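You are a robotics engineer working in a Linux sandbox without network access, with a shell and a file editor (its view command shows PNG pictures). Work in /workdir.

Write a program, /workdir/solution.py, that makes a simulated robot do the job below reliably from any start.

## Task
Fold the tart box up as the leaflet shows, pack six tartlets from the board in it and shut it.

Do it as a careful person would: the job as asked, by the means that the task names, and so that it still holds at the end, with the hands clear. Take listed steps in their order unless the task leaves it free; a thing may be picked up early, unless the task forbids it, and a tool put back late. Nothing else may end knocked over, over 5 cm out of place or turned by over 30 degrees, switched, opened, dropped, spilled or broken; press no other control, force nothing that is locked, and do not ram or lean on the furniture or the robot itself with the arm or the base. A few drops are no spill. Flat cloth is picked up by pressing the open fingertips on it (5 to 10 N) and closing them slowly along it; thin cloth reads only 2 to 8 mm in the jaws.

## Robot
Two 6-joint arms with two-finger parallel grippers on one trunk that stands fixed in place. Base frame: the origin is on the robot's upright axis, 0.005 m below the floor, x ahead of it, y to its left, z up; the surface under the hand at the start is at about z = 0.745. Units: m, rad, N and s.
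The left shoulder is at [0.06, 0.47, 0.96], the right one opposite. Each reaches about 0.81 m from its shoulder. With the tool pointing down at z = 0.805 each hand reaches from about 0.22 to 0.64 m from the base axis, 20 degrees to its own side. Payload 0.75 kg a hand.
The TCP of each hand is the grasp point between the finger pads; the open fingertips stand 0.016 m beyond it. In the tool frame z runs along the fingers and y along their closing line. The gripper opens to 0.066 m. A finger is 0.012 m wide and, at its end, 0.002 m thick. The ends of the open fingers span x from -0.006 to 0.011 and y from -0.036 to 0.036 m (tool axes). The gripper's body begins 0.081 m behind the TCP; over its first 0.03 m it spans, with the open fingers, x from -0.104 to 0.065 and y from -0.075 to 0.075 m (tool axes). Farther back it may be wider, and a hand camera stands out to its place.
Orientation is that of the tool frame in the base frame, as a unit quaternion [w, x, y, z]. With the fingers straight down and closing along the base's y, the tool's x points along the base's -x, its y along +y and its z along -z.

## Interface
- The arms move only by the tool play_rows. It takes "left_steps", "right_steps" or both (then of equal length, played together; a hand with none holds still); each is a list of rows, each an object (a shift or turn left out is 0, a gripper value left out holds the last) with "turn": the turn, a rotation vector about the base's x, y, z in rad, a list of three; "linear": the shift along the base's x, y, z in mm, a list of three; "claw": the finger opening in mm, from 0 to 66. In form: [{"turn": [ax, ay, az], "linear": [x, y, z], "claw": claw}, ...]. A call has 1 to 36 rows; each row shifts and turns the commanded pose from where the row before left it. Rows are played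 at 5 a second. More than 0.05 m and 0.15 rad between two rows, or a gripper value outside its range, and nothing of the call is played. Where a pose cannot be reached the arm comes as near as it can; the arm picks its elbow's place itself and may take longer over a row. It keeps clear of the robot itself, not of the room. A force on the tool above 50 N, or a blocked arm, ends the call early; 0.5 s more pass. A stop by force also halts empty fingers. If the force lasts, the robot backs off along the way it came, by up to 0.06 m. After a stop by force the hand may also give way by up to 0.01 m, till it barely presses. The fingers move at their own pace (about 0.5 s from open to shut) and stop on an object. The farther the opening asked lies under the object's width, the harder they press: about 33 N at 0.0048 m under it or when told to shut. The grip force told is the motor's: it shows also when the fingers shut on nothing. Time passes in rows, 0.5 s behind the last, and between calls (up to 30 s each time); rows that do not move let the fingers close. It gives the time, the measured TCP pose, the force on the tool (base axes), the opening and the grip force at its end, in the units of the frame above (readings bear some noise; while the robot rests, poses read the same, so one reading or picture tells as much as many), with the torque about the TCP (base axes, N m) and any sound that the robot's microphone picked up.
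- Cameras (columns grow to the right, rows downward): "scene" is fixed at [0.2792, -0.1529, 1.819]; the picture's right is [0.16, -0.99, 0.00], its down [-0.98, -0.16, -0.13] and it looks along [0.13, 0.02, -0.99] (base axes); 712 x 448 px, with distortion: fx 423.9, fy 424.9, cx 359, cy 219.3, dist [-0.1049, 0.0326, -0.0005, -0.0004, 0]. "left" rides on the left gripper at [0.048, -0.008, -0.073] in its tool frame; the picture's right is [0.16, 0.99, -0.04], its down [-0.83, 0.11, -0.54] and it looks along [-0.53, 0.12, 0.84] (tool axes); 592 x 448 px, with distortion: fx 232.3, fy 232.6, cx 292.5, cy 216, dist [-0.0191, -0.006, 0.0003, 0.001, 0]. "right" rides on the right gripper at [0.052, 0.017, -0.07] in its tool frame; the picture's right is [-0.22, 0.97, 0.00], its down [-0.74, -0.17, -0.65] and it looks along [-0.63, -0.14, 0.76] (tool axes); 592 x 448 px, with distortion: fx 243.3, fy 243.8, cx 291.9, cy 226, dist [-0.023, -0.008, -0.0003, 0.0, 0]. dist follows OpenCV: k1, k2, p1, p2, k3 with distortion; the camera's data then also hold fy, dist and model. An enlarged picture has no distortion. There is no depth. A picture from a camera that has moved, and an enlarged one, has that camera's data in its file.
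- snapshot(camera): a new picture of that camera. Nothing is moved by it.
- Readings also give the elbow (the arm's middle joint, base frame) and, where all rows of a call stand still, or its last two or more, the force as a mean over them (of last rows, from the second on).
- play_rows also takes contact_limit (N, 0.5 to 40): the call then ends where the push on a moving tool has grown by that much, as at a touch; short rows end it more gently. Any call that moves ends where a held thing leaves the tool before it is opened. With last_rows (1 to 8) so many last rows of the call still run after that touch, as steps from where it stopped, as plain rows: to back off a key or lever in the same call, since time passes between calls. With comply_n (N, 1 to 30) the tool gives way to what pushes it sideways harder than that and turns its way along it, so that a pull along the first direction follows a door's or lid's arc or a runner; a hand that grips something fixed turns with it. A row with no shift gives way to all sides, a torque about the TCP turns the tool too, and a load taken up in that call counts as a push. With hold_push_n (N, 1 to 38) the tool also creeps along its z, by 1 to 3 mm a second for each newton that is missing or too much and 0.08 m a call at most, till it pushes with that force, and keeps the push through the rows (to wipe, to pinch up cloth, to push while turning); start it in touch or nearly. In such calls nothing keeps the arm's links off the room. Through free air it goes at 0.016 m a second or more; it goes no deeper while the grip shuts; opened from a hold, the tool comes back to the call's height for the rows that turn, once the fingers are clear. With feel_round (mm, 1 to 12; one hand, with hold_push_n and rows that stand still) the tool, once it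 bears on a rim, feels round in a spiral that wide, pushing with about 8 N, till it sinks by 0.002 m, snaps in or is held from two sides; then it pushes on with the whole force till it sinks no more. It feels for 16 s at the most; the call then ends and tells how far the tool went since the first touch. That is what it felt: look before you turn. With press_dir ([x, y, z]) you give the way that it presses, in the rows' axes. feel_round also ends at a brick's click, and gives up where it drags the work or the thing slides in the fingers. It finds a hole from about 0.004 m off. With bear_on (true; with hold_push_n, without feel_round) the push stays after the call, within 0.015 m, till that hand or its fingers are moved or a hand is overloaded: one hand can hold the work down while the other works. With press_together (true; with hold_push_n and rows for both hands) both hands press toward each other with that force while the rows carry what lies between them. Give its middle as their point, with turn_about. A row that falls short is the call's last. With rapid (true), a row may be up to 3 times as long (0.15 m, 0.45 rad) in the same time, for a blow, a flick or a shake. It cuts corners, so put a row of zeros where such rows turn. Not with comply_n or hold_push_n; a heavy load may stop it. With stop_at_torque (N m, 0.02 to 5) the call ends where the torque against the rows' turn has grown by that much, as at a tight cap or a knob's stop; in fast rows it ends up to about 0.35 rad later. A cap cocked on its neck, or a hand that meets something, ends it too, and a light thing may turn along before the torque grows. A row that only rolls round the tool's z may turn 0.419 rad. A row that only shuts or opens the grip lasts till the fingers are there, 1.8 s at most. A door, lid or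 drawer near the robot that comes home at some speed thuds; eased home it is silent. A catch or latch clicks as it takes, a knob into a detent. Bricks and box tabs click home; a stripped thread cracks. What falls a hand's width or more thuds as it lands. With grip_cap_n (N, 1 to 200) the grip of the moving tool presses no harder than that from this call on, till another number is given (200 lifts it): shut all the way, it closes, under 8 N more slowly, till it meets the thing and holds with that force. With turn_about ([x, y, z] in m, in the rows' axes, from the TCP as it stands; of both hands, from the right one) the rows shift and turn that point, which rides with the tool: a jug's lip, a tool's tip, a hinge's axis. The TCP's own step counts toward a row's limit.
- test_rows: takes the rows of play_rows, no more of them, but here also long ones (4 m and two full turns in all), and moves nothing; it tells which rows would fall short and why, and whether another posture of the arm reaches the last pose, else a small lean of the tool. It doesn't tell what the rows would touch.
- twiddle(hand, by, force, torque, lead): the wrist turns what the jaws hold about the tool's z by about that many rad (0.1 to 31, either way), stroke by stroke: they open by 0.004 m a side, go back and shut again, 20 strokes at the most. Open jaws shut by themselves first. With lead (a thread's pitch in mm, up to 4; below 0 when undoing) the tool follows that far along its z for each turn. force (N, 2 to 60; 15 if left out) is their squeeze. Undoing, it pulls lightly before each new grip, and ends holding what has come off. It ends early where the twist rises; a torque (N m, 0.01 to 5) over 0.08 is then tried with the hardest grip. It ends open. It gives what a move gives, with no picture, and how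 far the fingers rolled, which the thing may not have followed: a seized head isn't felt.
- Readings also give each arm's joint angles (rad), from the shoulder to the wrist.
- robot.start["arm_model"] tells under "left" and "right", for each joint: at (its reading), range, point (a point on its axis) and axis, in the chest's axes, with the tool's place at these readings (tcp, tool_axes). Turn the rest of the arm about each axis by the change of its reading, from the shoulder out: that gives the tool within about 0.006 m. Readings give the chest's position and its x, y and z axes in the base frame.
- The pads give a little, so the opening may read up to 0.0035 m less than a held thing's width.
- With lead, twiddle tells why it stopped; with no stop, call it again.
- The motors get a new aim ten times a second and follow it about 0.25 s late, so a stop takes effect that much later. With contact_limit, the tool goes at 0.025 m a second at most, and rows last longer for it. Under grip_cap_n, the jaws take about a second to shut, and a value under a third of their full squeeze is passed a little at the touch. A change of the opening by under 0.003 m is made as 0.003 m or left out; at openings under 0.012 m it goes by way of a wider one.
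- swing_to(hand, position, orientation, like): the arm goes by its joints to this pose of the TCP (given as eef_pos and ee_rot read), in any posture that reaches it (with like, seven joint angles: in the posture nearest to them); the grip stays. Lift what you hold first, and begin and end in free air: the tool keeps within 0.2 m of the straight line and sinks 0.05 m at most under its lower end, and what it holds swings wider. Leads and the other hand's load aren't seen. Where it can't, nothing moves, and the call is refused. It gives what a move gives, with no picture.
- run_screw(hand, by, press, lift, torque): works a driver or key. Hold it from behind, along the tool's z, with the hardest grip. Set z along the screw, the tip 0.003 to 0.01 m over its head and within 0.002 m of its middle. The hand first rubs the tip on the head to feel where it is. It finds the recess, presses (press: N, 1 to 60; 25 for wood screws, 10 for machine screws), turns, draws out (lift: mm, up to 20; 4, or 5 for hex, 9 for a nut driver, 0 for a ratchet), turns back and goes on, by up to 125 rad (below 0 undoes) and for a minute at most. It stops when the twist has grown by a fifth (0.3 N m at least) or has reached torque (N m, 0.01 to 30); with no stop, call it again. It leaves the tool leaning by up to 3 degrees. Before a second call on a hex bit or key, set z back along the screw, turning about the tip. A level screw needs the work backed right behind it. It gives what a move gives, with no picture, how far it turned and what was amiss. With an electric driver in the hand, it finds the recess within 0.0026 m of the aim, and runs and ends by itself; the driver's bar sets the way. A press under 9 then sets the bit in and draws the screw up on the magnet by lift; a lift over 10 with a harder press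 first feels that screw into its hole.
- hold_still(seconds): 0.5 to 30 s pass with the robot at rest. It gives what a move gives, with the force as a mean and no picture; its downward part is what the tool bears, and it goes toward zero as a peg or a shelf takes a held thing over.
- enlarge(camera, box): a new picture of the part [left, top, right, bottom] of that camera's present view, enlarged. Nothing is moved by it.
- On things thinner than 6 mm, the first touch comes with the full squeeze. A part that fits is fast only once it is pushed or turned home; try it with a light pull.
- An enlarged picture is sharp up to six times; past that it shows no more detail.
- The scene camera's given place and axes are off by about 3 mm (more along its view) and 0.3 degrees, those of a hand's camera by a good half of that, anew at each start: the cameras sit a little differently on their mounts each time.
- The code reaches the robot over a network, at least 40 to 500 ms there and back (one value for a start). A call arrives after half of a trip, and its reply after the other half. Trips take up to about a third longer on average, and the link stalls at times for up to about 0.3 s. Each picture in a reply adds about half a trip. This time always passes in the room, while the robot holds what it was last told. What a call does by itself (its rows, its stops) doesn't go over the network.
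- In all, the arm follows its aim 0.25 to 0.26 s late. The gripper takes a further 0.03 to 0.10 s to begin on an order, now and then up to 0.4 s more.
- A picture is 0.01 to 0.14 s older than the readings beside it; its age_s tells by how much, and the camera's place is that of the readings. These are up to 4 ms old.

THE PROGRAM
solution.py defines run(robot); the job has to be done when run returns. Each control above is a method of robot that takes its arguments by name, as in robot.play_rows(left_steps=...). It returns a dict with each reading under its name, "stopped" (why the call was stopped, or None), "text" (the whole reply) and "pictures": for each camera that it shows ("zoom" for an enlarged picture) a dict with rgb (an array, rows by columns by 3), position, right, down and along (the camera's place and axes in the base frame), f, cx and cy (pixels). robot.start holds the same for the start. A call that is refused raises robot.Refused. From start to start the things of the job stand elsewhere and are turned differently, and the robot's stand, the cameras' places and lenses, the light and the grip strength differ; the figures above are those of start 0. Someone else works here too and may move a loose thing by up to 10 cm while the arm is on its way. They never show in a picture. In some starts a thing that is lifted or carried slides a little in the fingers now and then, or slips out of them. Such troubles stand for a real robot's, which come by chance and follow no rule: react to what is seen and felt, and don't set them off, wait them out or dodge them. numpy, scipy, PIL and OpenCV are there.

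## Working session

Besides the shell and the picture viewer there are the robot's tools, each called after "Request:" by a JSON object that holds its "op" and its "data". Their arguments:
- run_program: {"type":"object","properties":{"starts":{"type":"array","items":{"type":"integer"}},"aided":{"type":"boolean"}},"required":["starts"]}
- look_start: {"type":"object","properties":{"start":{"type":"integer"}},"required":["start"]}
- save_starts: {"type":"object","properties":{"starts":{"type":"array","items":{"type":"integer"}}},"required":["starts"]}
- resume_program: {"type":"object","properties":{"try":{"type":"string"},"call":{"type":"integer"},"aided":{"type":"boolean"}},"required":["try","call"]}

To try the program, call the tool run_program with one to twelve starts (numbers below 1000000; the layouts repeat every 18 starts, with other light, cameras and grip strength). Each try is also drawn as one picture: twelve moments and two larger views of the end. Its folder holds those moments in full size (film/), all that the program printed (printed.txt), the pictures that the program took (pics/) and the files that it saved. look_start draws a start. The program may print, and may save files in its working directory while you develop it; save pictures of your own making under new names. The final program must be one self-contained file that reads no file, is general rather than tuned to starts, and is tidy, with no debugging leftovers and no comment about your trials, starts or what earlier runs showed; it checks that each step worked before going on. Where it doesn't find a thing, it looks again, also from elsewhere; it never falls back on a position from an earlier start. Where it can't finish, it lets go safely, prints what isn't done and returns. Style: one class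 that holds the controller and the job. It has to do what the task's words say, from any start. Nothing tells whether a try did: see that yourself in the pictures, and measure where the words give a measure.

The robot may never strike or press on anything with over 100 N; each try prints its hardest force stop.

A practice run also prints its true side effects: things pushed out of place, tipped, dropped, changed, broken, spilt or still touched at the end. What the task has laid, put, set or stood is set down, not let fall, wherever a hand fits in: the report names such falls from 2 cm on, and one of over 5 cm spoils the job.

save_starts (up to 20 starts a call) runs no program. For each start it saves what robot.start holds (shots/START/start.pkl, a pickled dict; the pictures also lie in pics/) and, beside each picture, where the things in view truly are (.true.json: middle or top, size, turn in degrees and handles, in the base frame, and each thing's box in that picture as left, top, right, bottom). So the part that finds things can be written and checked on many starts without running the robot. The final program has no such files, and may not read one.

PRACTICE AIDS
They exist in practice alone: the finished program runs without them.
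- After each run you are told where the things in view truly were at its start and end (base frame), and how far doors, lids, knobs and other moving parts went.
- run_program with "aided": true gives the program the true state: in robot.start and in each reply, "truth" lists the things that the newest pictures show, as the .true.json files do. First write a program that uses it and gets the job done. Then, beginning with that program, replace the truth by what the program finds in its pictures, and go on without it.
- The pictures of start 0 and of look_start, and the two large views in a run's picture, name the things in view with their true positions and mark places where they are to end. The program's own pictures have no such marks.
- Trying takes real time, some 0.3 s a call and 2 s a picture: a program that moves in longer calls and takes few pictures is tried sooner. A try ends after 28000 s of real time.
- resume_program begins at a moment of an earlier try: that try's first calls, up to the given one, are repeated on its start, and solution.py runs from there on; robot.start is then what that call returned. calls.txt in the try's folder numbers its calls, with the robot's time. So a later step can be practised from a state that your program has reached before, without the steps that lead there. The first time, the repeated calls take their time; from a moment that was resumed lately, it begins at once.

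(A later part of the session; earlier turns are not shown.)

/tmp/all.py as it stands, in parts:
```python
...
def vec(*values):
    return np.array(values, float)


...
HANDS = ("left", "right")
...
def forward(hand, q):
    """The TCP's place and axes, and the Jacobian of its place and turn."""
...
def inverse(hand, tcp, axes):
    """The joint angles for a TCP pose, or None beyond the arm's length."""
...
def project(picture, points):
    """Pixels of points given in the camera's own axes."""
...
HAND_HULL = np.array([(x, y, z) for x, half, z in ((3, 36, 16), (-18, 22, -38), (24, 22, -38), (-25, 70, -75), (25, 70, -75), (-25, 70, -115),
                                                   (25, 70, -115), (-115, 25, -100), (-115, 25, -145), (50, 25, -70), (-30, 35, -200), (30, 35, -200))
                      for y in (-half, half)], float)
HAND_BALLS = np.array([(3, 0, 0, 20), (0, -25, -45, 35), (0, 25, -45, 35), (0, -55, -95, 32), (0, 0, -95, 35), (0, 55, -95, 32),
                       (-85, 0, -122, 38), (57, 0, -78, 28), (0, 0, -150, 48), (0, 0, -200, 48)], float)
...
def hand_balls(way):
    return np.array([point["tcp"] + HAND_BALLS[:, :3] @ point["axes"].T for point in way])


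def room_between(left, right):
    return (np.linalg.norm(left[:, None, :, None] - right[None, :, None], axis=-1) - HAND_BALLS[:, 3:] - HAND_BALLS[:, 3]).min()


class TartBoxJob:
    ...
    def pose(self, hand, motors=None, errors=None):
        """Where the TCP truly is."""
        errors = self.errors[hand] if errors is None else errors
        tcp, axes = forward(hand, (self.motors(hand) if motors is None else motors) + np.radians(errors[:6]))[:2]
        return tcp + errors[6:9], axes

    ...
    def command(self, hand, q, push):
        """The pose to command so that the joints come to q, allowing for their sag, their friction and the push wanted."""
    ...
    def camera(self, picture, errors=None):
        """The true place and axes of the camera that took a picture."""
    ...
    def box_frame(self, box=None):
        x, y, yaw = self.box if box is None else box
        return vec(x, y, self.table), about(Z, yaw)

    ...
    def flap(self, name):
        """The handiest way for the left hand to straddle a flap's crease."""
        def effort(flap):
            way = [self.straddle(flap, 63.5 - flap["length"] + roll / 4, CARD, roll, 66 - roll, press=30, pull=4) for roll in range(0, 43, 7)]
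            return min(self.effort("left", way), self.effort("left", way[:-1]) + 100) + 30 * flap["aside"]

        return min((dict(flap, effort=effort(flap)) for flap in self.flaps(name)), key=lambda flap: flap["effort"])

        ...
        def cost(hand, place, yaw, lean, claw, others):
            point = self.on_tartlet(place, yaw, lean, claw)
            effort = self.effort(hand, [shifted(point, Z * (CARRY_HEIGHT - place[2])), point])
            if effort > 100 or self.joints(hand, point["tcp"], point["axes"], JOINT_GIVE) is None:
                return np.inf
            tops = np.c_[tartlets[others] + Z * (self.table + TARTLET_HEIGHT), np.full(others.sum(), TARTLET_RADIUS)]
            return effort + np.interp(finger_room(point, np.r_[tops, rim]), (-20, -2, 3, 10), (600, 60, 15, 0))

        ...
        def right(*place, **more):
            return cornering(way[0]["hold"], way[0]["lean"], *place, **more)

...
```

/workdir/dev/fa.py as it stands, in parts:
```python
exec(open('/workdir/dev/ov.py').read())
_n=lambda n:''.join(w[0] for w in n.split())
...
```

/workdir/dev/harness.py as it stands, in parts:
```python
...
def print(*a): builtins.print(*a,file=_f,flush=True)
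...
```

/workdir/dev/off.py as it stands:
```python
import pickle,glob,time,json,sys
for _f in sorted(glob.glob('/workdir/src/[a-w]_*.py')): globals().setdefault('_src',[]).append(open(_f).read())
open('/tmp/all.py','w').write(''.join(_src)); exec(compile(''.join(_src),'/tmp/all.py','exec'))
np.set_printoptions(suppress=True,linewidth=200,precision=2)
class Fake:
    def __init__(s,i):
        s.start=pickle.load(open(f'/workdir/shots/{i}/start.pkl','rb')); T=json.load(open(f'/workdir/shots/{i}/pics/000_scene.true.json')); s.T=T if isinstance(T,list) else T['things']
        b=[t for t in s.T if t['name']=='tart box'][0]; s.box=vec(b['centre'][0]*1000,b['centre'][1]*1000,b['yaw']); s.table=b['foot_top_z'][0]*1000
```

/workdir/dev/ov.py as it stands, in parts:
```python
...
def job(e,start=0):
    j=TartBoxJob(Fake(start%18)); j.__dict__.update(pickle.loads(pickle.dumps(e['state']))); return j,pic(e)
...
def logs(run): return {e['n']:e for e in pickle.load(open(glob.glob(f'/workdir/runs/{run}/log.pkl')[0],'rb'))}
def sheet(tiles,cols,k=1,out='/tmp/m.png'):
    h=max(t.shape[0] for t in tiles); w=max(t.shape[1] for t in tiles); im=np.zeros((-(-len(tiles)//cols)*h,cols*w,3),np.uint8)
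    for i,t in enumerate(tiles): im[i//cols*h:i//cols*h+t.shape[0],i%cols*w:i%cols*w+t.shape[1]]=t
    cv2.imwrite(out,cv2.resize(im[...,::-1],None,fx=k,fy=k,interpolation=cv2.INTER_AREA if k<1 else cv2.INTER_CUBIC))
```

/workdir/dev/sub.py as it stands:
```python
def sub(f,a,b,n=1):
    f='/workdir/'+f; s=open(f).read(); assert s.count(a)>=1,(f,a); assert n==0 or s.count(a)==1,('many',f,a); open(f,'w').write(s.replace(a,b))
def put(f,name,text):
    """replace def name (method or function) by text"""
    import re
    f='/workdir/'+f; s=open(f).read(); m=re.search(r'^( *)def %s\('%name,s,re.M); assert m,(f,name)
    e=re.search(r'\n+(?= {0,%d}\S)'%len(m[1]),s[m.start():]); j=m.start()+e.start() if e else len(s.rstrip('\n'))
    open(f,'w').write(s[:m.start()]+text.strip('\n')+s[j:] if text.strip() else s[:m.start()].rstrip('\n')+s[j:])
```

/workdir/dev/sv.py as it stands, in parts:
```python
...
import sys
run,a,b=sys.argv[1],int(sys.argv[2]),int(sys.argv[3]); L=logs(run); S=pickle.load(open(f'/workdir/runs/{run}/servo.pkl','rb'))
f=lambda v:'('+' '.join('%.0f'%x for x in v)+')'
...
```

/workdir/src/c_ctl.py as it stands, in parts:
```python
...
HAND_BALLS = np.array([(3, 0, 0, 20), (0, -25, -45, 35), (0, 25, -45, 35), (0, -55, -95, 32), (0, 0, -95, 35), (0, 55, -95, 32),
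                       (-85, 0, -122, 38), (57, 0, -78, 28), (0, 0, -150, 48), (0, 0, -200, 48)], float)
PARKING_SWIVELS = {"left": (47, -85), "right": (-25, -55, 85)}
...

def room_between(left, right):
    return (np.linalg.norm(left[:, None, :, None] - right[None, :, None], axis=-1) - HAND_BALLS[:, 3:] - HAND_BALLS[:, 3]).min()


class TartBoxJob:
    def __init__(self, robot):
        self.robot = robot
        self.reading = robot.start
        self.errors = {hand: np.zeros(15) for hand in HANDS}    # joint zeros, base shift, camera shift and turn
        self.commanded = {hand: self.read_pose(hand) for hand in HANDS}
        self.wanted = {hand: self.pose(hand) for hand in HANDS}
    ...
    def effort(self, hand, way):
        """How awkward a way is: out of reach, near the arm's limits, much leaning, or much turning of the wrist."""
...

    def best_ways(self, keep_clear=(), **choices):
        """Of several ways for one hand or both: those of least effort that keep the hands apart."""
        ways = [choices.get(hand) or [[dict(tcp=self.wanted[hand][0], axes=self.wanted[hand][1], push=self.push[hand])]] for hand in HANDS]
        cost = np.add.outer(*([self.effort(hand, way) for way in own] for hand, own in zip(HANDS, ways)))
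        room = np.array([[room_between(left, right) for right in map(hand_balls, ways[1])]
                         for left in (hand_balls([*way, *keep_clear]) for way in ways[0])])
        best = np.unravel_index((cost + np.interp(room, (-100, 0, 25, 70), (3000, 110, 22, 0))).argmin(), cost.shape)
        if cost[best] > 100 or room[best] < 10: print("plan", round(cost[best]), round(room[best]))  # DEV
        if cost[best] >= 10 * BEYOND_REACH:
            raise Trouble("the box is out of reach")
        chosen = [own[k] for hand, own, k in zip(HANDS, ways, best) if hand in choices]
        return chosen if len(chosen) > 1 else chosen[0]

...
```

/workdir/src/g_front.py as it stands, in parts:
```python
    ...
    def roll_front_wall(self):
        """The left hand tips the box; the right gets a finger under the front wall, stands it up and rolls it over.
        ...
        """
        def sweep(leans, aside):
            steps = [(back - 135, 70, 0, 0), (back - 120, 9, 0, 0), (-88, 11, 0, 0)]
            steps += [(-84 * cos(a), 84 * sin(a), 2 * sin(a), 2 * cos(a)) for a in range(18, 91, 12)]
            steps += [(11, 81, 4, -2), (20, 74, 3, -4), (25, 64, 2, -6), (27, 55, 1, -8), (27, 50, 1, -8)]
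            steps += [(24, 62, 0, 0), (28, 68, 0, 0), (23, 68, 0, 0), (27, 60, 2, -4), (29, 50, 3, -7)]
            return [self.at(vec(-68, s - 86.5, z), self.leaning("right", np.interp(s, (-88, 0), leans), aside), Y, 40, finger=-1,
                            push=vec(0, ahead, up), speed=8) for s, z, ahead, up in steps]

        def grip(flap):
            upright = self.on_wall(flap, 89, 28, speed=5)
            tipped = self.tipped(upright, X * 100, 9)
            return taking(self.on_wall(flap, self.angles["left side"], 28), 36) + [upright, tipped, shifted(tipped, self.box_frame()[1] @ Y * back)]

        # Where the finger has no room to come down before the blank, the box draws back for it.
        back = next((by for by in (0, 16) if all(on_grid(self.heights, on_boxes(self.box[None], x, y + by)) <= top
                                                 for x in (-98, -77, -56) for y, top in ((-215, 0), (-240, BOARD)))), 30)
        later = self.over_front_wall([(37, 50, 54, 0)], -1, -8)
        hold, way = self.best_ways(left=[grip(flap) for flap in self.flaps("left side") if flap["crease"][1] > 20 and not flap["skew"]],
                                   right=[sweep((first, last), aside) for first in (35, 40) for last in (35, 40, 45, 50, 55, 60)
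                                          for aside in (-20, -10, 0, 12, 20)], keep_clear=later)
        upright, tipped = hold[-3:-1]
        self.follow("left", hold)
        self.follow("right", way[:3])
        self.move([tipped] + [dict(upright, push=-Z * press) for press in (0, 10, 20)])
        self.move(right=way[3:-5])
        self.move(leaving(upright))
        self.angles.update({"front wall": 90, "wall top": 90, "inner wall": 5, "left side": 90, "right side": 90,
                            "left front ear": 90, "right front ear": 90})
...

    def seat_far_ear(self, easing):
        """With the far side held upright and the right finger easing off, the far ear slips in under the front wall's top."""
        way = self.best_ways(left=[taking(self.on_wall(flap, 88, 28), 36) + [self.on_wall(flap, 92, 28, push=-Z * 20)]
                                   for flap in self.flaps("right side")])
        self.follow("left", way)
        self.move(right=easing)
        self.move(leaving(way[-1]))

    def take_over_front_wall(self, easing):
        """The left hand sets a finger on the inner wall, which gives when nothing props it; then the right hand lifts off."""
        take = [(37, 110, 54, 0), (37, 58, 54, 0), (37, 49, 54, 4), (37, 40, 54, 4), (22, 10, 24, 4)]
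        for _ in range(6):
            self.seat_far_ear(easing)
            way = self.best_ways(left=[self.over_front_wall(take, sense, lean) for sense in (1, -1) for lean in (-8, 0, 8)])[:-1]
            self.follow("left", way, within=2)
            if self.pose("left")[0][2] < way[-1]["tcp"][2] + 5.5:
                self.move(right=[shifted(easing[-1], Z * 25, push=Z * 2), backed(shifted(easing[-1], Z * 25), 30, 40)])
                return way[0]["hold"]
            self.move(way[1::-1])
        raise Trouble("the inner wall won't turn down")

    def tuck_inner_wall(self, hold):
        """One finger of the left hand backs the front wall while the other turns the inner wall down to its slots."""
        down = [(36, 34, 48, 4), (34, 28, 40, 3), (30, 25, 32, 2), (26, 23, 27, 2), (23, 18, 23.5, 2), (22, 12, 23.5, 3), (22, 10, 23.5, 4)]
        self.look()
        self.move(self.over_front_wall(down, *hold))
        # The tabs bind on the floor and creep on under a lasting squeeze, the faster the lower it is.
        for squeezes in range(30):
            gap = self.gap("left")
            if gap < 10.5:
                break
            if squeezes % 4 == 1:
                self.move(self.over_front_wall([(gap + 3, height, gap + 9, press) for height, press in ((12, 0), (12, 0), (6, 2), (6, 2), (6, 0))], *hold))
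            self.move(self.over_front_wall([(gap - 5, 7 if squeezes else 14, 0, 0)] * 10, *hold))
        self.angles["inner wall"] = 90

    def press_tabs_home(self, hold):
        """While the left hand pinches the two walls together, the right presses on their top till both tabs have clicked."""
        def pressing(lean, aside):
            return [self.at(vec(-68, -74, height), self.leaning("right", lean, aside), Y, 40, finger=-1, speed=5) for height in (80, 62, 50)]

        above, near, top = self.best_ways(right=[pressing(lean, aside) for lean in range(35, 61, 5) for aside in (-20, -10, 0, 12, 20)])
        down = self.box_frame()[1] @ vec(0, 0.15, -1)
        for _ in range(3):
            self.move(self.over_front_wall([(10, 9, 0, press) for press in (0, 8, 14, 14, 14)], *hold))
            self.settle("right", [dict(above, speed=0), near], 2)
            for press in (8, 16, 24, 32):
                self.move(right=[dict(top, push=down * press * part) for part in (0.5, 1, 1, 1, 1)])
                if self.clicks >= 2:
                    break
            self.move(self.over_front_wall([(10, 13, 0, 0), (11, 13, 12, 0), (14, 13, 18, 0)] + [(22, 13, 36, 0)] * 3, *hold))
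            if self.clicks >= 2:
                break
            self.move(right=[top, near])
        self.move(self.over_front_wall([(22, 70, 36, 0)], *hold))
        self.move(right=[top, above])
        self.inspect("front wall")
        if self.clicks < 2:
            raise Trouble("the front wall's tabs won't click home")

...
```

View /tmp/m.png

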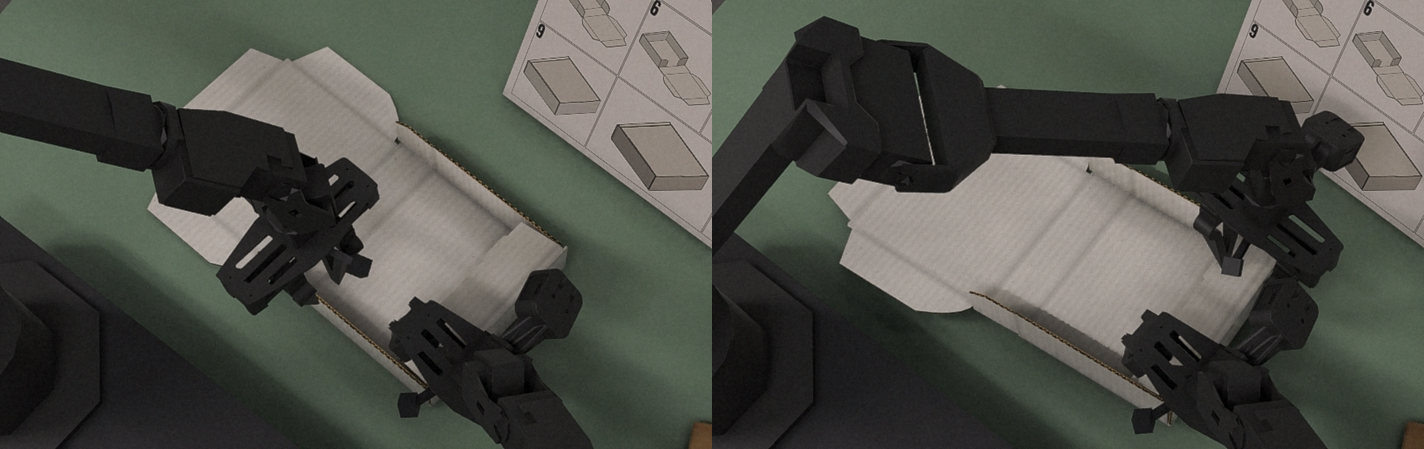

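```bash
cd /workdir && python3 - <<'E'
exec(open('/workdir/dev/ov.py').read())
for d in sorted(glob.glob('runs/122_*')+glob.glob('runs/111_*')):
    S=pickle.load(open(d+'/servo.pkl','rb')); L=logs(d[5:])
    k=[i for i,s in enumerate(S) if s[1]=='take_over_front_wall' and s[2]=='right']
    if not k: continue
    k=k[0]; pr=[s for s in S[:k] if s[2]=='right'][-1]; e=L[max(n for n in L if n<S[k][0])]; j,_=job(e)
    P=lambda h,q:dict(zip(('tcp','axes'),j.pose(h,q)))
    l=hand_balls([P('left',S[k-1][3])]); r=P('right',pr[3]); B=j.box_frame()[1]
    se=[s for s in S[:k] if s[1]=='seat_far_ear' and s[2]=='left'][1]; l2=hand_balls([P('left',se[3])])
    rm=lambda v,l=l:round(room_between(l,hand_balls([dict(r,tcp=r['tcp']+v)])))
    print(d[5:].replace('_start',':'),rm(0),'old',rm(Z*25),rm(Z*25-30*r['axes'][:,2]),'new',[rm(B@vec(*v)) for v in ((0,0,12),(-8,0,12),(-35,-20,18),(-15,-35,18),(-40,0,18))],'ease',rm(0,l2),rm(Z*18,l2), (r['axes'][:,2]@B).round(2))
E
```

```text
111:102 6 old 10 31 new [7, 15, 48, 40, 39] ease 114 113 [ 0.07  0.86 -0.5 ]
111:119 15 old 13 17 new [17, 17, 40, 39, 22] ease 123 121 [ 0.12  0.86 -0.5 ]
111:142 3 old 7 27 new [4, 11, 44, 36, 36] ease 112 111 [ 0.06  0.86 -0.5 ]
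111:146 15 old 25 43 new [19, 24, 53, 46, 41] ease 105 107 [ 0.14  0.75 -0.64]
111:152 11 old 14 35 new [12, 19, 52, 44, 42] ease 118 116 [ 0.07  0.86 -0.5 ]
111:156 7 old 11 32 new [8, 15, 49, 41, 41] ease 116 115 [ 0.07  0.86 -0.5 ]
111:158 4 old 7 28 new [4, 11, 45, 38, 39] ease 115 114 [ 0.05  0.86 -0.5 ]
111:177 5 old 8 28 new [5, 12, 46, 38, 38] ease 115 113 [ 0.05  0.86 -0.5 ]
111:36 6 old 10 31 new [7, 14, 48, 40, 39] ease 115 113 [ 0.07  0.86 -0.5 ]
111:52 3 old 6 27 new [3, 10, 44, 37, 38] ease 114 112 [ 0.05  0.86 -0.5 ]
111:53 5 old 9 30 new [6, 13, 47, 39, 40] ease 115 114 [ 0.07  0.86 -0.5 ]
111:58 6 old 10 30 new [7, 14, 48, 39, 37] ease 112 111 [ 0.07  0.86 -0.5 ]
122:200 59 old 53 69 new [58, 65, 93, 80, 92] ease 143 137 [ 0.43  0.75 -0.5 ]
122:201 6 old 9 29 new [6, 13, 47, 40, 40] ease 116 115 [ 0.05  0.86 -0.5 ]
122:202 7 old 11 31 new [8, 15, 48, 40, 40] ease 115 114 [ 0.07  0.86 -0.5 ]
122:203 -1 old 1 22 new [-1, 6, 40, 32, 34] ease 111 110 [ 0.03  0.87 -0.5 ]
122:204 34 old 43 56 new [38, 41, 73, 69, 61] ease 128 125 [ 0.22  0.84 -0.5 ]
122:205 4 old 7 27 new [5, 12, 45, 38, 37] ease 114 113 [ 0.05  0.86 -0.5 ]
122:206 14 old 20 41 new [16, 23, 56, 47, 44] ease 117 116 [ 0.12  0.86 -0.5 ]
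122:207 41 old 35 50 new [40, 47, 76, 63, 72] ease 138 133 [ 0.31  0.81 -0.5 ]
122:208 12 old 22 42 new [16, 21, 50, 43, 38] ease 104 105 [ 0.12  0.76 -0.64]
122:209 10 old 10 13 new [11, 18, 39, 36, 21] ease 120 119 [ 0.1   0.86 -0.5 ]
122:210 6 old 10 31 new [7, 14, 48, 40, 39] ease 115 113 [ 0.07  0.86 -0.5 ]
122:211 64 old 56 72 new [60, 67, 96, 82, 95] ease 144 137 [ 0.48  0.72 -0.5 ]
```

```bash
cd /workdir && cat > dev/balls.py <<'E'
exec(open('/workdir/dev/ov.py').read())
def balls(run,n,k=1.6):
    e=logs(run)[n]; j,p=job(e); o=cv2.resize(p['rgb'],None,fx=k,fy=k,interpolation=cv2.INTER_CUBIC); o=(255*(o/255.)**.5).astype(np.uint8); eye,ax=j.camera(p)
    for h in HANDS:
        t,R=j.pose(h,e['motors'][h])
        for b in HAND_BALLS:
            w=t+R@b[:3]; c=(w-eye)@ax; u=project(p,c[None])[0]*k
            cv2.circle(o,tuple(u.round().astype(int).tolist()),int(b[3]*p['f']/c[2]*k),(255,0,0) if h=='left' else (0,90,255),1)
            cv2.putText(o,'%d'%(w[2]-j.table),tuple(u.round().astype(int).tolist()),0,.4,(255,255,0))
    return o
E
python3 - <<'E'
exec(open('/workdir/dev/balls.py').read())
sheet([balls('122_start208',136,2)[200:,600:]],1)
E
```

```text
(no output)
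```

View /tmp/m.png

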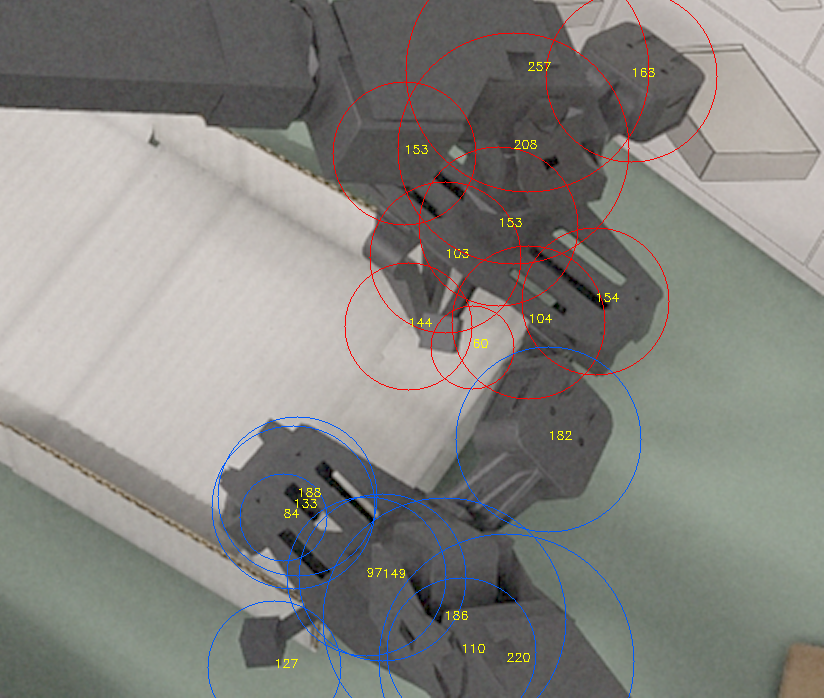

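```bash
cd /workdir && cat dev/dry.py | head -40; python3 - <<'E'
exec(open('dev/sub.py').read())
sub('src/c_ctl.py','''(-85, 0, -122, 38), (57, 0, -78, 28),''','''(-85, 0, -122, 36), (-78, 0, -95, 29), (57, 0, -78, 25),''')
sub('src/c_ctl.py','''def room_between(left, right):
    return (np.linalg.norm(left[:, None, :, None] - right[None, :, None], axis=-1) - HAND_BALLS[:, 3:] - HAND_BALLS[:, 3]).min()
''','''def room_between(left, right):
    return (np.linalg.norm(left[:, None, :, None] - right[None, :, None], axis=-1) - HAND_BALLS[:, 3:] - HAND_BALLS[:, 3]).min()


def crowding(lefts, rights):
    """For each pair of the hands' ways, a cost that grows as they come near each other."""
    rights = list(map(hand_balls, rights))
    room = [[room_between(left, right) for right in rights] for left in map(hand_balls, lefts)]
    return np.interp(room, (-100, 0, 25, 70), (3000, 110, 22, 0))
''')
sub('src/c_ctl.py','''        room = np.array([[room_between(left, right) for right in map(hand_balls, ways[1])]
                         for left in (hand_balls([*way, *keep_clear]) for way in ways[0])])
        best = np.unravel_index((cost + np.interp(room, (-100, 0, 25, 70), (3000, 110, 22, 0))).argmin(), cost.shape)
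        if cost[best] > 100 or room[best] < 10: print("plan", round(cost[best]), round(room[best]))  # DEV
''','''        best = np.unravel_index((cost + crowding(*ways) + (crowding([then_left], ways[1]) if then_left else 0)).argmin(), cost.shape)
        room = [round(room_between(hand_balls(w), hand_balls(ways[1][best[1]]))) for w in (ways[0][best[0]], then_left) if w]  # DEV
        if cost[best] > 100 or min(room) < 10: print("plan", round(cost[best]), *room)  # DEV
''')
sub('src/c_ctl.py','def best_ways(self, keep_clear=(), **choices):','def best_ways(self, then_left=(), **choices):')
sub('src/g_front.py','keep_clear=later','then_left=later')
E
cat > dev/t_front.py <<'E'
exec(open('/workdir/dev/ov.py').read())
import zlib
class Stop(Exception): pass
for d in sorted(glob.glob('runs/122_*')+glob.glob('runs/111_*')):
    L=logs(d[5:])
    try: st=pickle.loads(zlib.decompress(open(d+'/state_ears.pkl','rb').read()))
    except: continue
    S=pickle.load(open(d+'/servo.pkl','rb')); n=[s[0] for s in S if s[1]=='roll_front_wall']
    if not n: continue
    e=L[min(k for k in L if k>n[0])]; j,_=job(e); b=j.box; j.__dict__.update(st); j.box=b; j.__dict__.pop('room',0)
    def bw(then_left=(),**k):
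        h,w=TartBoxJob.best_ways(j,then_left,**k); B=j.box_frame()[1]
        print(d[5:],(w[-1]['axes'][:,2]@B).round(2),round(j.effort('right',w)),[round(room_between(hand_balls(x),hand_balls(w))) for x in (h,then_left)]); raise Stop
    j.best_ways=bw
    try: j.roll_front_wall()
    except Stop: pass
E
python3 dev/t_front.py | grep -v '^plan'
```

```text
# dry run of solution.py on parked pictures of runs: python3 dev/dry.py 067_start3 ...   (reach / room only)
import os,pickle,sys,time; os.chdir('/tmp'); G={}; exec(compile(open('/workdir/solution.py').read(),'/workdir/solution.py','exec'),G); globals().update({k:v for k,v in G.items() if k!='print'})
G['print']=lambda *a:print(*a) if a[0] in('goal','plan') else None
class Dry(Dev):
    def pose(s,h,*a,**k): return s.wanted[h] if hasattr(s,'wanted') and not a else super().pose(h,*a,**k)
    def motors(s,h):
        q=s.joints(h,*s.wanted[h]) if hasattr(s,'wanted') else None
        return super().motors(h) if q is None else q
    def gap(s,h): return s.claw[h] or 50
    def play(s,c,o):
        for h in c[-1]: s.claw[h]=c[-1][h][2]
        s.rows+=len(c)+5; s.clicks+=1; return [],None
    def move(s,left=(),right=(),**k):
        fr=sys._getframe(1)
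        while fr.f_code.co_name in('settle','travel','follow','approach','park'): fr=fr.f_back
        tag='%s:%d'%(fr.f_code.co_name,fr.f_lineno)
        W=[list(w) or [s.here(h)] for h,w in zip(HANDS,(left,right))]
        r=room_between(*map(hand_balls,W)); bad=['%s%d/%d'%(h[0],i,len(w)) for h,w in zip(HANDS,(left,right)) for i,p in enumerate(w) if not s.can_reach(h,p,0)]
        if (r<5 or bad) and tag!=getattr(s,'ltag',0): s.ltag=tag; print('  ',tag,'room %.0f'%r,*bad[:6])
        TartBoxJob.move(s,left,right,**k)
    def call(s,*a,**k): return s.reading
    see_tartlets=lambda s,*a:[]
    edge_angle=lambda s,p,n,f:s.angles[n]
    look=lambda s,*a:[0,0]
    lid_is_shut=lambda s:True
    close_up=sync=mark=wake=lambda s,*a,**k:None
def make(run):
    class R: start=pickle.load(open('/workdir/shots/%d/start.pkl'%(int(run.split('start')[1])%18),'rb'))
    R.start['left_grip_force']=10
    L=pickle.load(open('/workdir/runs/%s/log.pkl'%run,'rb')); g=Dry(R); g.rows=0; st=[e for e in L if e['look']][0]['state']
    for k in('box','table','errors'): setattr(g,k,st[k])
    p=dict(L[0]['pic']); p['rgb']=cv2.imdecode(L[0]['png'],1); p['smooth']=cv2.GaussianBlur(p['rgb'].astype(np.float32),(0,0),.7)
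    g.overview=p; g.parking={h:g.parking_place(h) for h in HANDS}; g.park(*HANDS); g.map_table(p)
    for t in L[0]['state']['tarts']: g.heights[np.linalg.norm(GRID-np.array(t['centre'][:2])*1000-st['t0'][:2],axis=2)<35]=34
    return g
def at_mark(run,m):
    g=make(run); st=pickle.loads(zlib.decompress(open(f'/workdir/runs/{run}/state_{m}.pkl','rb').read()))
    for k in ('box','table','errors','angles','heights','support','board'): setattr(g,k,st[k])
    g.wanted={h:(g.parking[h]['tcp'],g.parking[h]['axes']) for h in HANDS}
    return g
111_start102 [ 0.07  0.86 -0.5 ] 51 [20, 3]Traceback (most recent call last):
  File "/workdir/dev/t_front.py", line 15, in <module>
    try: j.roll_front_wall()
         ~~~~~~~~~~~~~~~~~^^
  File "/tmp/all.py", line 1270, in roll_front_wall
    hold, way = self.best_ways(left=[grip(flap) for flap in self.flaps("left side") if flap["crease"][1] > 20 and not flap["skew"]],
                ~~~~~~~~~~~~~~^^^^^^^^^^^^^^^^^^^^^^^^^^^^^^^^^^^^^^^^^^^^^^^^^^^^^^^^^^^^^^^^^^^^^^^^^^^^^^^^^^^^^^^^^^^^^^^^^^^^^^
                               right=[sweep((first, last), aside) for first in (35, 40) for last in (35, 40, 45, 50, 55, 60)
                               ^^^^^^^^^^^^^^^^^^^^^^^^^^^^^^^^^^^^^^^^^^^^^^^^^^^^^^^^^^^^^^^^^^^^^^^^^^^^^^^^^^^^^^^^^^^^^
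                                      for aside in (-20, -10, 0, 12, 20)], then_left=later)
                                      ^^^^^^^^^^^^^^^^^^^^^^^^^^^^^^^^^^^^^^^^^^^^^^^^^^^^^
  File "/workdir/dev/t_front.py", line 12, in bw
    h,w=TartBoxJob.best_ways(j,then_left,**k); B=j.box_frame()[1]
        ~~~~~~~~~~~~~~~~~~~~^^^^^^^^^^^^^^^^^
  File "/tmp/all.py", line 496, in best_ways
    raise Trouble("the box is out of reach")
Trouble: the box is out of reach
```

```bash
cd /workdir && python3 - <<'E'
exec(open('dev/sub.py').read())
sub('src/g_front.py','def sweep(leans, aside):','def sweep(leans, aside, sense):')
sub('src/g_front.py','aside), Y, 40, finger=-1,\n','aside), Y * sense, 40, finger=-sense,\n')
sub('src/g_front.py','''sweep((first, last), aside) for first in (35, 40) for last in (35, 40, 45, 50, 55, 60)
                                          for aside in (-20, -10, 0, 12, 20)]''','''sweep((first, last), aside, sense) for first in (35, 40) for last in range(35, 61, 5)
                                          for aside in (-20, -10, 0, 12, 20) for sense in (1, -1)]''')
sub('dev/t_front.py','except Stop: pass','except (Stop,Trouble): pass')
sub('dev/t_front.py',".round(2),round(j.effort",".round(2),(w[-1]['axes'][:,0]@B).round(1),round(j.effort")
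E
python3 dev/t_front.py | grep -v '^plan'
```

```text
111_start102 [ 0.07  0.86 -0.5 ] [-1.  -0.  -0.1] 51 [20, 3]
111_start119 [ 0.22  0.79 -0.57] [ 0.9 -0.   0.4] 259 [9, 2]
111_start142 [ 0.06  0.86 -0.5 ] [-1.   0.  -0.1] 51 [20, 0]
111_start146 [ 0.04  0.82 -0.57] [1.  0.  0.1] 57 [14, 1]
111_start152 [ 0.07  0.86 -0.5 ] [-1.   0.  -0.1] 51 [20, 2]
111_start156 [ 0.07  0.86 -0.5 ] [-1.   0.  -0.1] 51 [20, 3]
111_start158 [ 0.05  0.86 -0.5 ] [-1.  -0.  -0.1] 51 [21, -1]
111_start177 [ 0.05  0.82 -0.57] [1.  0.  0.1] 57 [14, 0]
111_start36 [ 0.07  0.86 -0.5 ] [-1.  -0.  -0.1] 51 [20, 2]
111_start52 [ 0.05  0.86 -0.5 ] [-1.   0.  -0.1] 51 [21, -1]
111_start53 [ 0.07  0.86 -0.5 ] [-1.  -0.  -0.1] 51 [20, 2]
111_start58 [ 0.07  0.86 -0.5 ] [-1.  -0.  -0.1] 51 [20, 2]
122_start200 [ 0.43  0.75 -0.5 ] [-0.8  0.  -0.7] 52 [6, 8]
122_start201 [ 0.05  0.82 -0.57] [1.  0.  0.1] 57 [14, 0]
122_start202 [ 0.07  0.86 -0.5 ] [-1.   0.  -0.1] 52 [20, 2]
122_start203 [ 0.03  0.87 -0.5 ] [-1.  -0.  -0.1] 52 [21, -4]
122_start204 [ 0.1   0.86 -0.5 ] [-1.  -0.  -0.2] 31 [20, 6]
122_start205 [ 0.05  0.82 -0.57] [1.  0.  0.1] 57 [14, 1]
122_start206 [ 0.12  0.86 -0.5 ] [-1.   0.  -0.2] 51 [19, 8]
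122_start207 [ 0.31  0.81 -0.5 ] [-0.8 -0.  -0.5] 52 [11, 3]
122_start208 [ 0.01  0.82 -0.57] [ 1. -0.  0.] 57 [14, 0]
122_start209 [ 0.1   0.86 -0.5 ] [-1.   0.  -0.2] 52 [20, 6]
122_start210 [ 0.07  0.86 -0.5 ] [-1.  -0.  -0.1] 51 [20, 2]
122_start211 [ 0.48  0.72 -0.5 ] [-0.7 -0.  -0.7] 52 [4, 11]
```

```bash
cd /workdir && python3 - <<'E'
exec(open('dev/sub.py').read())
sub('src/g_front.py','def sweep(leans, aside, sense):','def sweep(leans, aside):')
sub('src/g_front.py','aside), Y * sense, 40, finger=-sense,\n','aside), Y, 40, finger=-1,\n')
sub('src/g_front.py','''sweep((first, last), aside, sense) for first in (35, 40) for last in range(35, 61, 5)
                                          for aside in (-20, -10, 0, 12, 20) for sense in (1, -1)]''','''sweep((first, last), aside) for first in (35, 40) for last in range(35, 61, 5)
                                          for aside in (-20, -10, 0, 12, 20)]''')
sub('src/g_front.py','[(37, 50, 54, 0)], -1, -8)','[(37, 45, 54, 0)], 1, -8)')
E
python3 dev/t_front.py | grep -v '^plan' | cut -c10- | sed 's/\[-1.*\] \([0-9]\)/\1/'
```

```text
102 [ 0.07  0.86 -0.5 ] 51 [20, 7]
142 [ 0.06  0.86 -0.5 ] 51 [20, 5]
146 [ 0.04  0.86 -0.5 ] 51 [21, 3]
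152 [ 0.07  0.86 -0.5 ] 51 [20, 6]
156 [ 0.07  0.86 -0.5 ] 51 [20, 7]
158 [ 0.05  0.86 -0.5 ] 51 [21, 4]
177 [ 0.05  0.86 -0.5 ] 51 [21, 4]
36 [ 0.49  0.71 -0.5 ] [-0.7  0.  -0.7] 52 [3, 50]
52 [ 0.05  0.86 -0.5 ] 51 [21, 4]
53 [ 0.07  0.86 -0.5 ] 51 [20, 7]
58 [ 0.07  0.86 -0.5 ] 51 [20, 6]
200 [ 0.43  0.75 -0.5 ] [-0.8  0.  -0.7] 52 [6, 42]
201 [ 0.05  0.86 -0.5 ] 51 [21, 4]
202 [ 0.07  0.86 -0.5 ] 52 [20, 7]
203 [ 0.03  0.87 -0.5 ] 52 [21, 1]
204 [ 0.1   0.86 -0.5 ] 31 [20, 12]
205 [ 0.05  0.86 -0.5 ] 51 [21, 3]
206 [ 0.12  0.86 -0.5 ] 51 [19, 14]
207 [ 0.31  0.81 -0.5 ] [-0.8 -0.  -0.5] 52 [11, 29]
208 [ 0.12  0.76 -0.64] 50 [7, 0]
209 [ 0.1   0.86 -0.5 ] 52 [20, 11]
210 [ 0.07  0.86 -0.5 ] 51 [20, 7]
211 [ 0.48  0.72 -0.5 ] [-0.7 -0.  -0.7] 52 [4, 48]
```

```bash
cd /workdir && python3 - <<'E'
exec(open('dev/sub.py').read())
sub('src/g_front.py','> 20 and not flap["skew"]]','> 20 and abs(flap["skew"]) < 20]')
sub('dev/t_front.py',"(w[-1]['axes'][:,0]@B).round(1)","(h[-3]['axes'][:,2]@B).round(1)[1],round(j.effort('left',h))")
E
python3 dev/t_front.py | grep -v '^plan' | cut -c10- | paste - -
```

```text
102 [ 0.58  0.58 -0.57] -0.2 34 51 [11, 54]	142 [ 0.6   0.62 -0.5 ] -0.2 14 52 [16, 63]
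146 [ 0.59  0.64 -0.5 ] -0.2 14 52 [17, 61]	152 [ 0.61  0.62 -0.5 ] -0.2 14 52 [16, 63]
156 [ 0.58  0.58 -0.57] -0.2 34 51 [11, 54]	158 [ 0.56  0.59 -0.57] -0.2 14 51 [12, 52]
177 [ 0.56  0.59 -0.57] -0.2 14 51 [12, 52]	36 [ 0.49  0.71 -0.5 ] -0.2 14 52 [23, 50]
52 [ 0.6   0.63 -0.5 ] -0.2 14 52 [16, 62]	53 [ 0.61  0.62 -0.5 ] -0.2 34 52 [16, 63]
58 [ 0.61  0.62 -0.5 ] -0.2 14 52 [16, 63]	200 [ 0.43  0.75 -0.5 ] -0.2 14 52 [27, 42]
201 [ 0.59  0.63 -0.5 ] -0.2 14 52 [17, 62]	202 [ 0.07  0.86 -0.5 ] -0.2 14 52 [42, 7]
203 [ 0.51  0.57 -0.64] -0.2 14 50 [8, 41]	204 [ 0.52  0.7  -0.5 ] -0.2 14 52 [22, 53]
205 [ 0.59  0.63 -0.5 ] -0.2 14 52 [17, 62]	206 [ 0.65  0.58 -0.5 ] -0.2 34 52 [13, 67]
207 [ 0.31  0.81 -0.5 ] -0.2 34 52 [33, 29]	208 [ 0.54  0.62 -0.57] -0.2 14 52 [14, 49]
209 [ 0.1   0.86 -0.5 ] 0.0 8 52 [20, 11]	210 [ 0.58  0.58 -0.57] -0.2 34 51 [11, 53]
211 [ 0.48  0.72 -0.5 ] -0.2 34 52 [24, 48]	
```

```bash
cd /workdir; sed -n '/mark ears/,/mark front/p' runs/122_start203/out.txt | grep 'tuck_inner\|press_tabs\|!!\|Troub' | sed 's/press_tabs_home/pth/; s/tuck_inner_wall/tiw/' | cut -c1-125 | awk 'NR<=14 || NR>=27' | head -34; for d in runs/122_* runs/111_*; do sed -n '/mark ears/,/mark front/p' $d/out.txt | grep 'tuck_inner\|press_tabs\|click' | sed 's/.*tuck_inner.*/t/; s/.*press_tabs_home: \(.\).*/\1/; s/.*click.*click.*/**/; s/.*click.*/*/' | tr -d '\n'; echo -n ' '; done
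```

```text
  !! ['stopped in row 9 (left hand): the held thing left the tool; the commanded pose is now the measured one']
149 tiw: L(58.7 -67.3 16.5)(58.8 -92.3 16.7) F(-4 2 13) g23.0/2 box=(1 -2 -1) rfe=90 fw=89 wt=97 iw=61 lfe=90
150 tiw: L(58.0 -68.9 18.3)(58.0 -90.6 18.4) F(-0 0 -1) g19.7/29 box=0tilt1 rs=89 wt=90 iw=72 ls=89
151 tiw: L(58.5 -64.4 8.3)(58.7 -95.3 8.4) F(-6 6 5) g28.9/1 box=(1 -2 -1) wt=92 iw=68
152 tiw: L(56.9 -73.6 8.3)(56.9 -91.8 8.4) F(-1 -0 2) g16.2/33 box=(-0 -2 -1) rs=88 wt=75 iw=94 ls=88
153 tiw: L(55.6 -79.3 8.5)(55.7 -89.4 8.5) F(-4 3 3) g8.1/33 box=0 fw=90 wt=70 iw=110
154 pth: L(55.3 -78.0 8.2)(55.3 -88.1 8.2) F(-1 1 7) g8.1/33 
155 pth: R(-70.5 -72.2 62.9)(-85.2 -37.9 81.6) F(-1 -9 3) g39.7/0 box=(-2 1 -1)
156 pth: R(-70.5 -72.5 61.1)(-85.4 -38.3 79.6) F(0 11 -5) g39.7/0 
157 pth: R(-67.4 -75.5 59.6)(-82.2 -41.1 78.0) F(2 13 -4) g39.7/0 
158 pth: R(-68.6 -75.2 60.2)(-83.3 -40.8 78.6) F(-1 -8 2) g39.7/0 
159 pth: R(-68.8 -70.9 52.6)(-83.6 -37.0 71.2) F(-3 -10 12) g39.4/0 wt=69 iw=111
160 pth: R(-68.6 -70.7 52.5)(-83.4 -37.2 70.6) F(-2 -10 22) g38.9/0 
161 pth: R(-68.6 -70.8 52.3)(-83.4 -37.5 70.3) F(-1 -7 26) g38.6/0 wt=70 lbe=-5
  !! ["right hand out of reach, approached as far as the arm can: row 2 (row 2: the arm would meet the robot's body; short by
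177 pth: R(-67.6 -72.0 51.2)(-83.3 -37.9 69.3) F(-1 -5 1) g39.7/0 wt=73 iw=107
178 pth: L(53.7 -64.2 13.2)(53.7 -102.1 13.2) F(-1 0 -0) g35.9/0 box=(-4 -1 -1) wt=74 iw=105
179 pth: R(-69.7 -74.3 58.3)(-84.3 -39.9 76.8) F(0 12 -5) g39.7/0 
180 pth: L(55.3 -78.5 11.8)(55.3 -88.6 11.8) F(-2 3 20) g8.1/33 box=(-4 0 -1) wt=75 iw=106
181 pth: R(-69.8 -73.3 61.1)(-84.9 -39.1 79.5) F(-2 -9 3) g39.7/0 
182 pth: R(-66.6 -73.5 63.4)(-81.3 -39.2 81.9) F(-2 -7 1) g39.7/0 rs=89 ls=89
183 pth: R(-66.9 -72.3 51.8)(-81.8 -38.3 70.2) F(-3 -6 12) g39.4/0 iw=105
184 pth: R(-66.8 -72.1 51.7)(-81.8 -38.5 69.7) F(-2 -5 19) g38.9/0 
185 pth: R(-66.7 -71.9 51.5)(-81.5 -38.6 69.5) F(-1 -7 27) g38.6/0 
  !! ["right hand out of reach, approached as far as the arm can: row 2 (row 2: the arm would meet the robot's body; short by
188 pth: R(-66.6 -71.7 51.8)(-81.8 -37.5 70.1) F(-1 1 1) g39.7/0 wt=76
189 pth: L(55.6 -64.6 15.1)(55.6 -102.8 15.1) F(-4 4 1) g36.2/0 rs=88 wt=75 iw=103 ls=88
190 pth: R(-68.9 -74.5 59.0)(-83.9 -40.2 77.5) F(3 11 -5) g39.7/0 box=(-5 -1 -1) wt=76
191 pth: L(55.0 -64.3 69.7)(55.3 -102.5 69.8) F(1 0 -4) g36.2/0 
192 pth: R(-68.6 -76.9 73.6)(-83.3 -42.4 91.8) F(0 6 -5) g39.7/0 
Trouble folding the front wall: the front wall's tabs won't click home
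  !! ['heard: click, click']
218 tiw: L(54.2 -62.4 4.7)(54.2 -88.2 4.6) F(-6 4 2) g23.8/0 
219 tiw: L(54.1 -72.7 10.5)(54.2 -83.1 10.5) F(0 0 -4) g8.4/33 box=(0 4 0)tilt1 fw=90 iw=97
ttttLRRRRRR**LLR ttLRRR**RLLR ttLR**RLLR tttttLRRRRRRRRLRLRRRRRRRRLRLRRRRRRLRLR***ttLRRRLLR ttttLRRR**RLLR tt**LRRLLR ttLR**RLLR tttttLRRRRRRR**RLLR ttttLRRRRRRRRLRLRRRRRRRLRLRRRRRRRRLRLR* ttL**RRRRRLLR ttLRRRRR**RLLR tttttttttLRRRRRRRR**LLR tttttttLR**RLLR ttttttLRRRRRR**RLLR ttLRRRRRR**RLLR tttttttLRRRRRRR**RLLR tttttttttLRRRR**RLLR tttttttttLRRRRRRRLRLRRRRRRLRLRRRRRLRLR*tttttttttLRRRRRRRRLRLRRRRRRRRLRLRRRRRRRLRLR* ttLRR**RLLR ttLRRR**RLLR ttLRRR**RLLR ttL**RRRRLLR ttLRRRRR**RLLR ttLRRR**RLLR 
```

```bash
cd /workdir && grep -c "would meet" runs/11[01]_*/out.txt runs/122_*/out.txt | grep -v ':0'; grep -h -m1 "would meet" runs/122_start203/out.txt | cut -c1-300; python3 - <<'E'
exec(open('/workdir/dev/ov.py').read())
np.set_printoptions(precision=2)
for d in ['122_start203','111_start156','122_start200','122_start207','122_start211','111_start152']:
    S=[s for s in pickle.load(open('runs/'+d+'/servo.pkl','rb')) if s[1]=='press_tabs_home' and s[2]=='right' and np.linalg.norm(s[7])>20][:2]
    L=logs(d); j,_=job(L[max(n for n in L if n<S[0][0])])
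    for s in S:
        j.heading['right'],j.lead['right']=s[5],s[6]
        t,R=j.command('right',s[3],s[7]); q=inverse('right',t,R); H=t+HAND_HULL@R.T
        print(d,s[0],s[3],q,s[8],'wrist',forward('right',q)[3][3].round(),'elbow',forward('right',q)[3][2].round(),'minx',H[:,0].min().round())
E
```

```text
runs/110_start36/out.txt:7
runs/122_start203/out.txt:3
  !! ["right hand out of reach, approached as far as the arm can: row 2 (row 2: the arm would meet the robot's body; short by 0.007 m and 0.017 rad)"]
122_start203 161 [ 1.35  1.06  0.94 -0.92  0.51  1.81] [ 1.35  1.12  0.96 -0.9   0.51  1.81] [-1.3, -7.0, 26.0] wrist [182.  75. 894.] elbow [ 125. -182. 1038.] minx 146.0
122_start203 164 [ 1.35  1.06  0.94 -0.92  0.51  1.81] [ 1.36  1.13  0.98 -0.89  0.51  1.81] [0.4, 3.6, -0.7] wrist [177.  72. 883.] elbow [ 122. -180. 1036.] minx 141.0
111_start156 159 [ 1.34  1.06  0.8  -0.6   0.7   1.47] [ 1.34  1.11  0.84 -0.58  0.7   1.47] [-1.3, -2.7, 28.0] wrist [189.  90. 928.] elbow [ 126. -182. 1039.] minx 153.0
111_start156 160 [ 1.34  1.06  0.8  -0.6   0.7   1.47] [ 1.35  1.14  0.85 -0.57  0.71  1.47] [-1.6, -14.6, 34.7] wrist [186.  87. 911.] elbow [ 126. -180. 1032.] minx 150.0
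122_start200 146 [ 1.2   1.06  0.82 -0.08  0.47  1.27] [ 1.2   1.12  0.86 -0.08  0.48  1.27] [0.1, 1.0, 29.8] wrist [265.  63. 917.] elbow [ 166. -194. 1037.] minx 233.0
122_start200 147 [ 1.2   1.06  0.82 -0.08  0.47  1.27] [ 1.21  1.14  0.88 -0.08  0.49  1.27] [-2.0, -3.5, 35.1] wrist [262.  61. 899.] elbow [ 166. -192. 1030.] minx 231.0
122_start207 694 [1.11 1.06 0.86 0.53 0.42 0.24] [1.13 1.12 0.89 0.53 0.43 0.24] [2.6, 1.5, 26.1] wrist [304.  42. 908.] elbow [ 187. -203. 1037.] minx 255.0
122_start207 695 [1.11 1.06 0.86 0.53 0.42 0.24] [1.13 1.14 0.91 0.53 0.44 0.24] [1.7, -1.7, 32.2] wrist [299.  40. 891.] elbow [ 186. -200. 1030.] minx 249.0
122_start211 154 [ 1.21  1.07  0.86 -0.17  0.45  1.13] [ 1.22  1.12  0.9  -0.16  0.46  1.13] [-1.9, -6.5, 28.7] wrist [257.  60. 903.] elbow [ 163. -192. 1036.] minx 219.0
122_start211 155 [ 1.21  1.07  0.86 -0.17  0.45  1.13] [ 1.22  1.15  0.92 -0.16  0.47  1.13] [-2.4, -10.3, 36.5] wrist [254.  57. 886.] elbow [ 163. -190. 1029.] minx 217.0Traceback (most recent call last):
  File "<stdin>", line 5, in <module>
  File "<stdin>", line 5, in <genexpr>
IndexError: list index out of range
```

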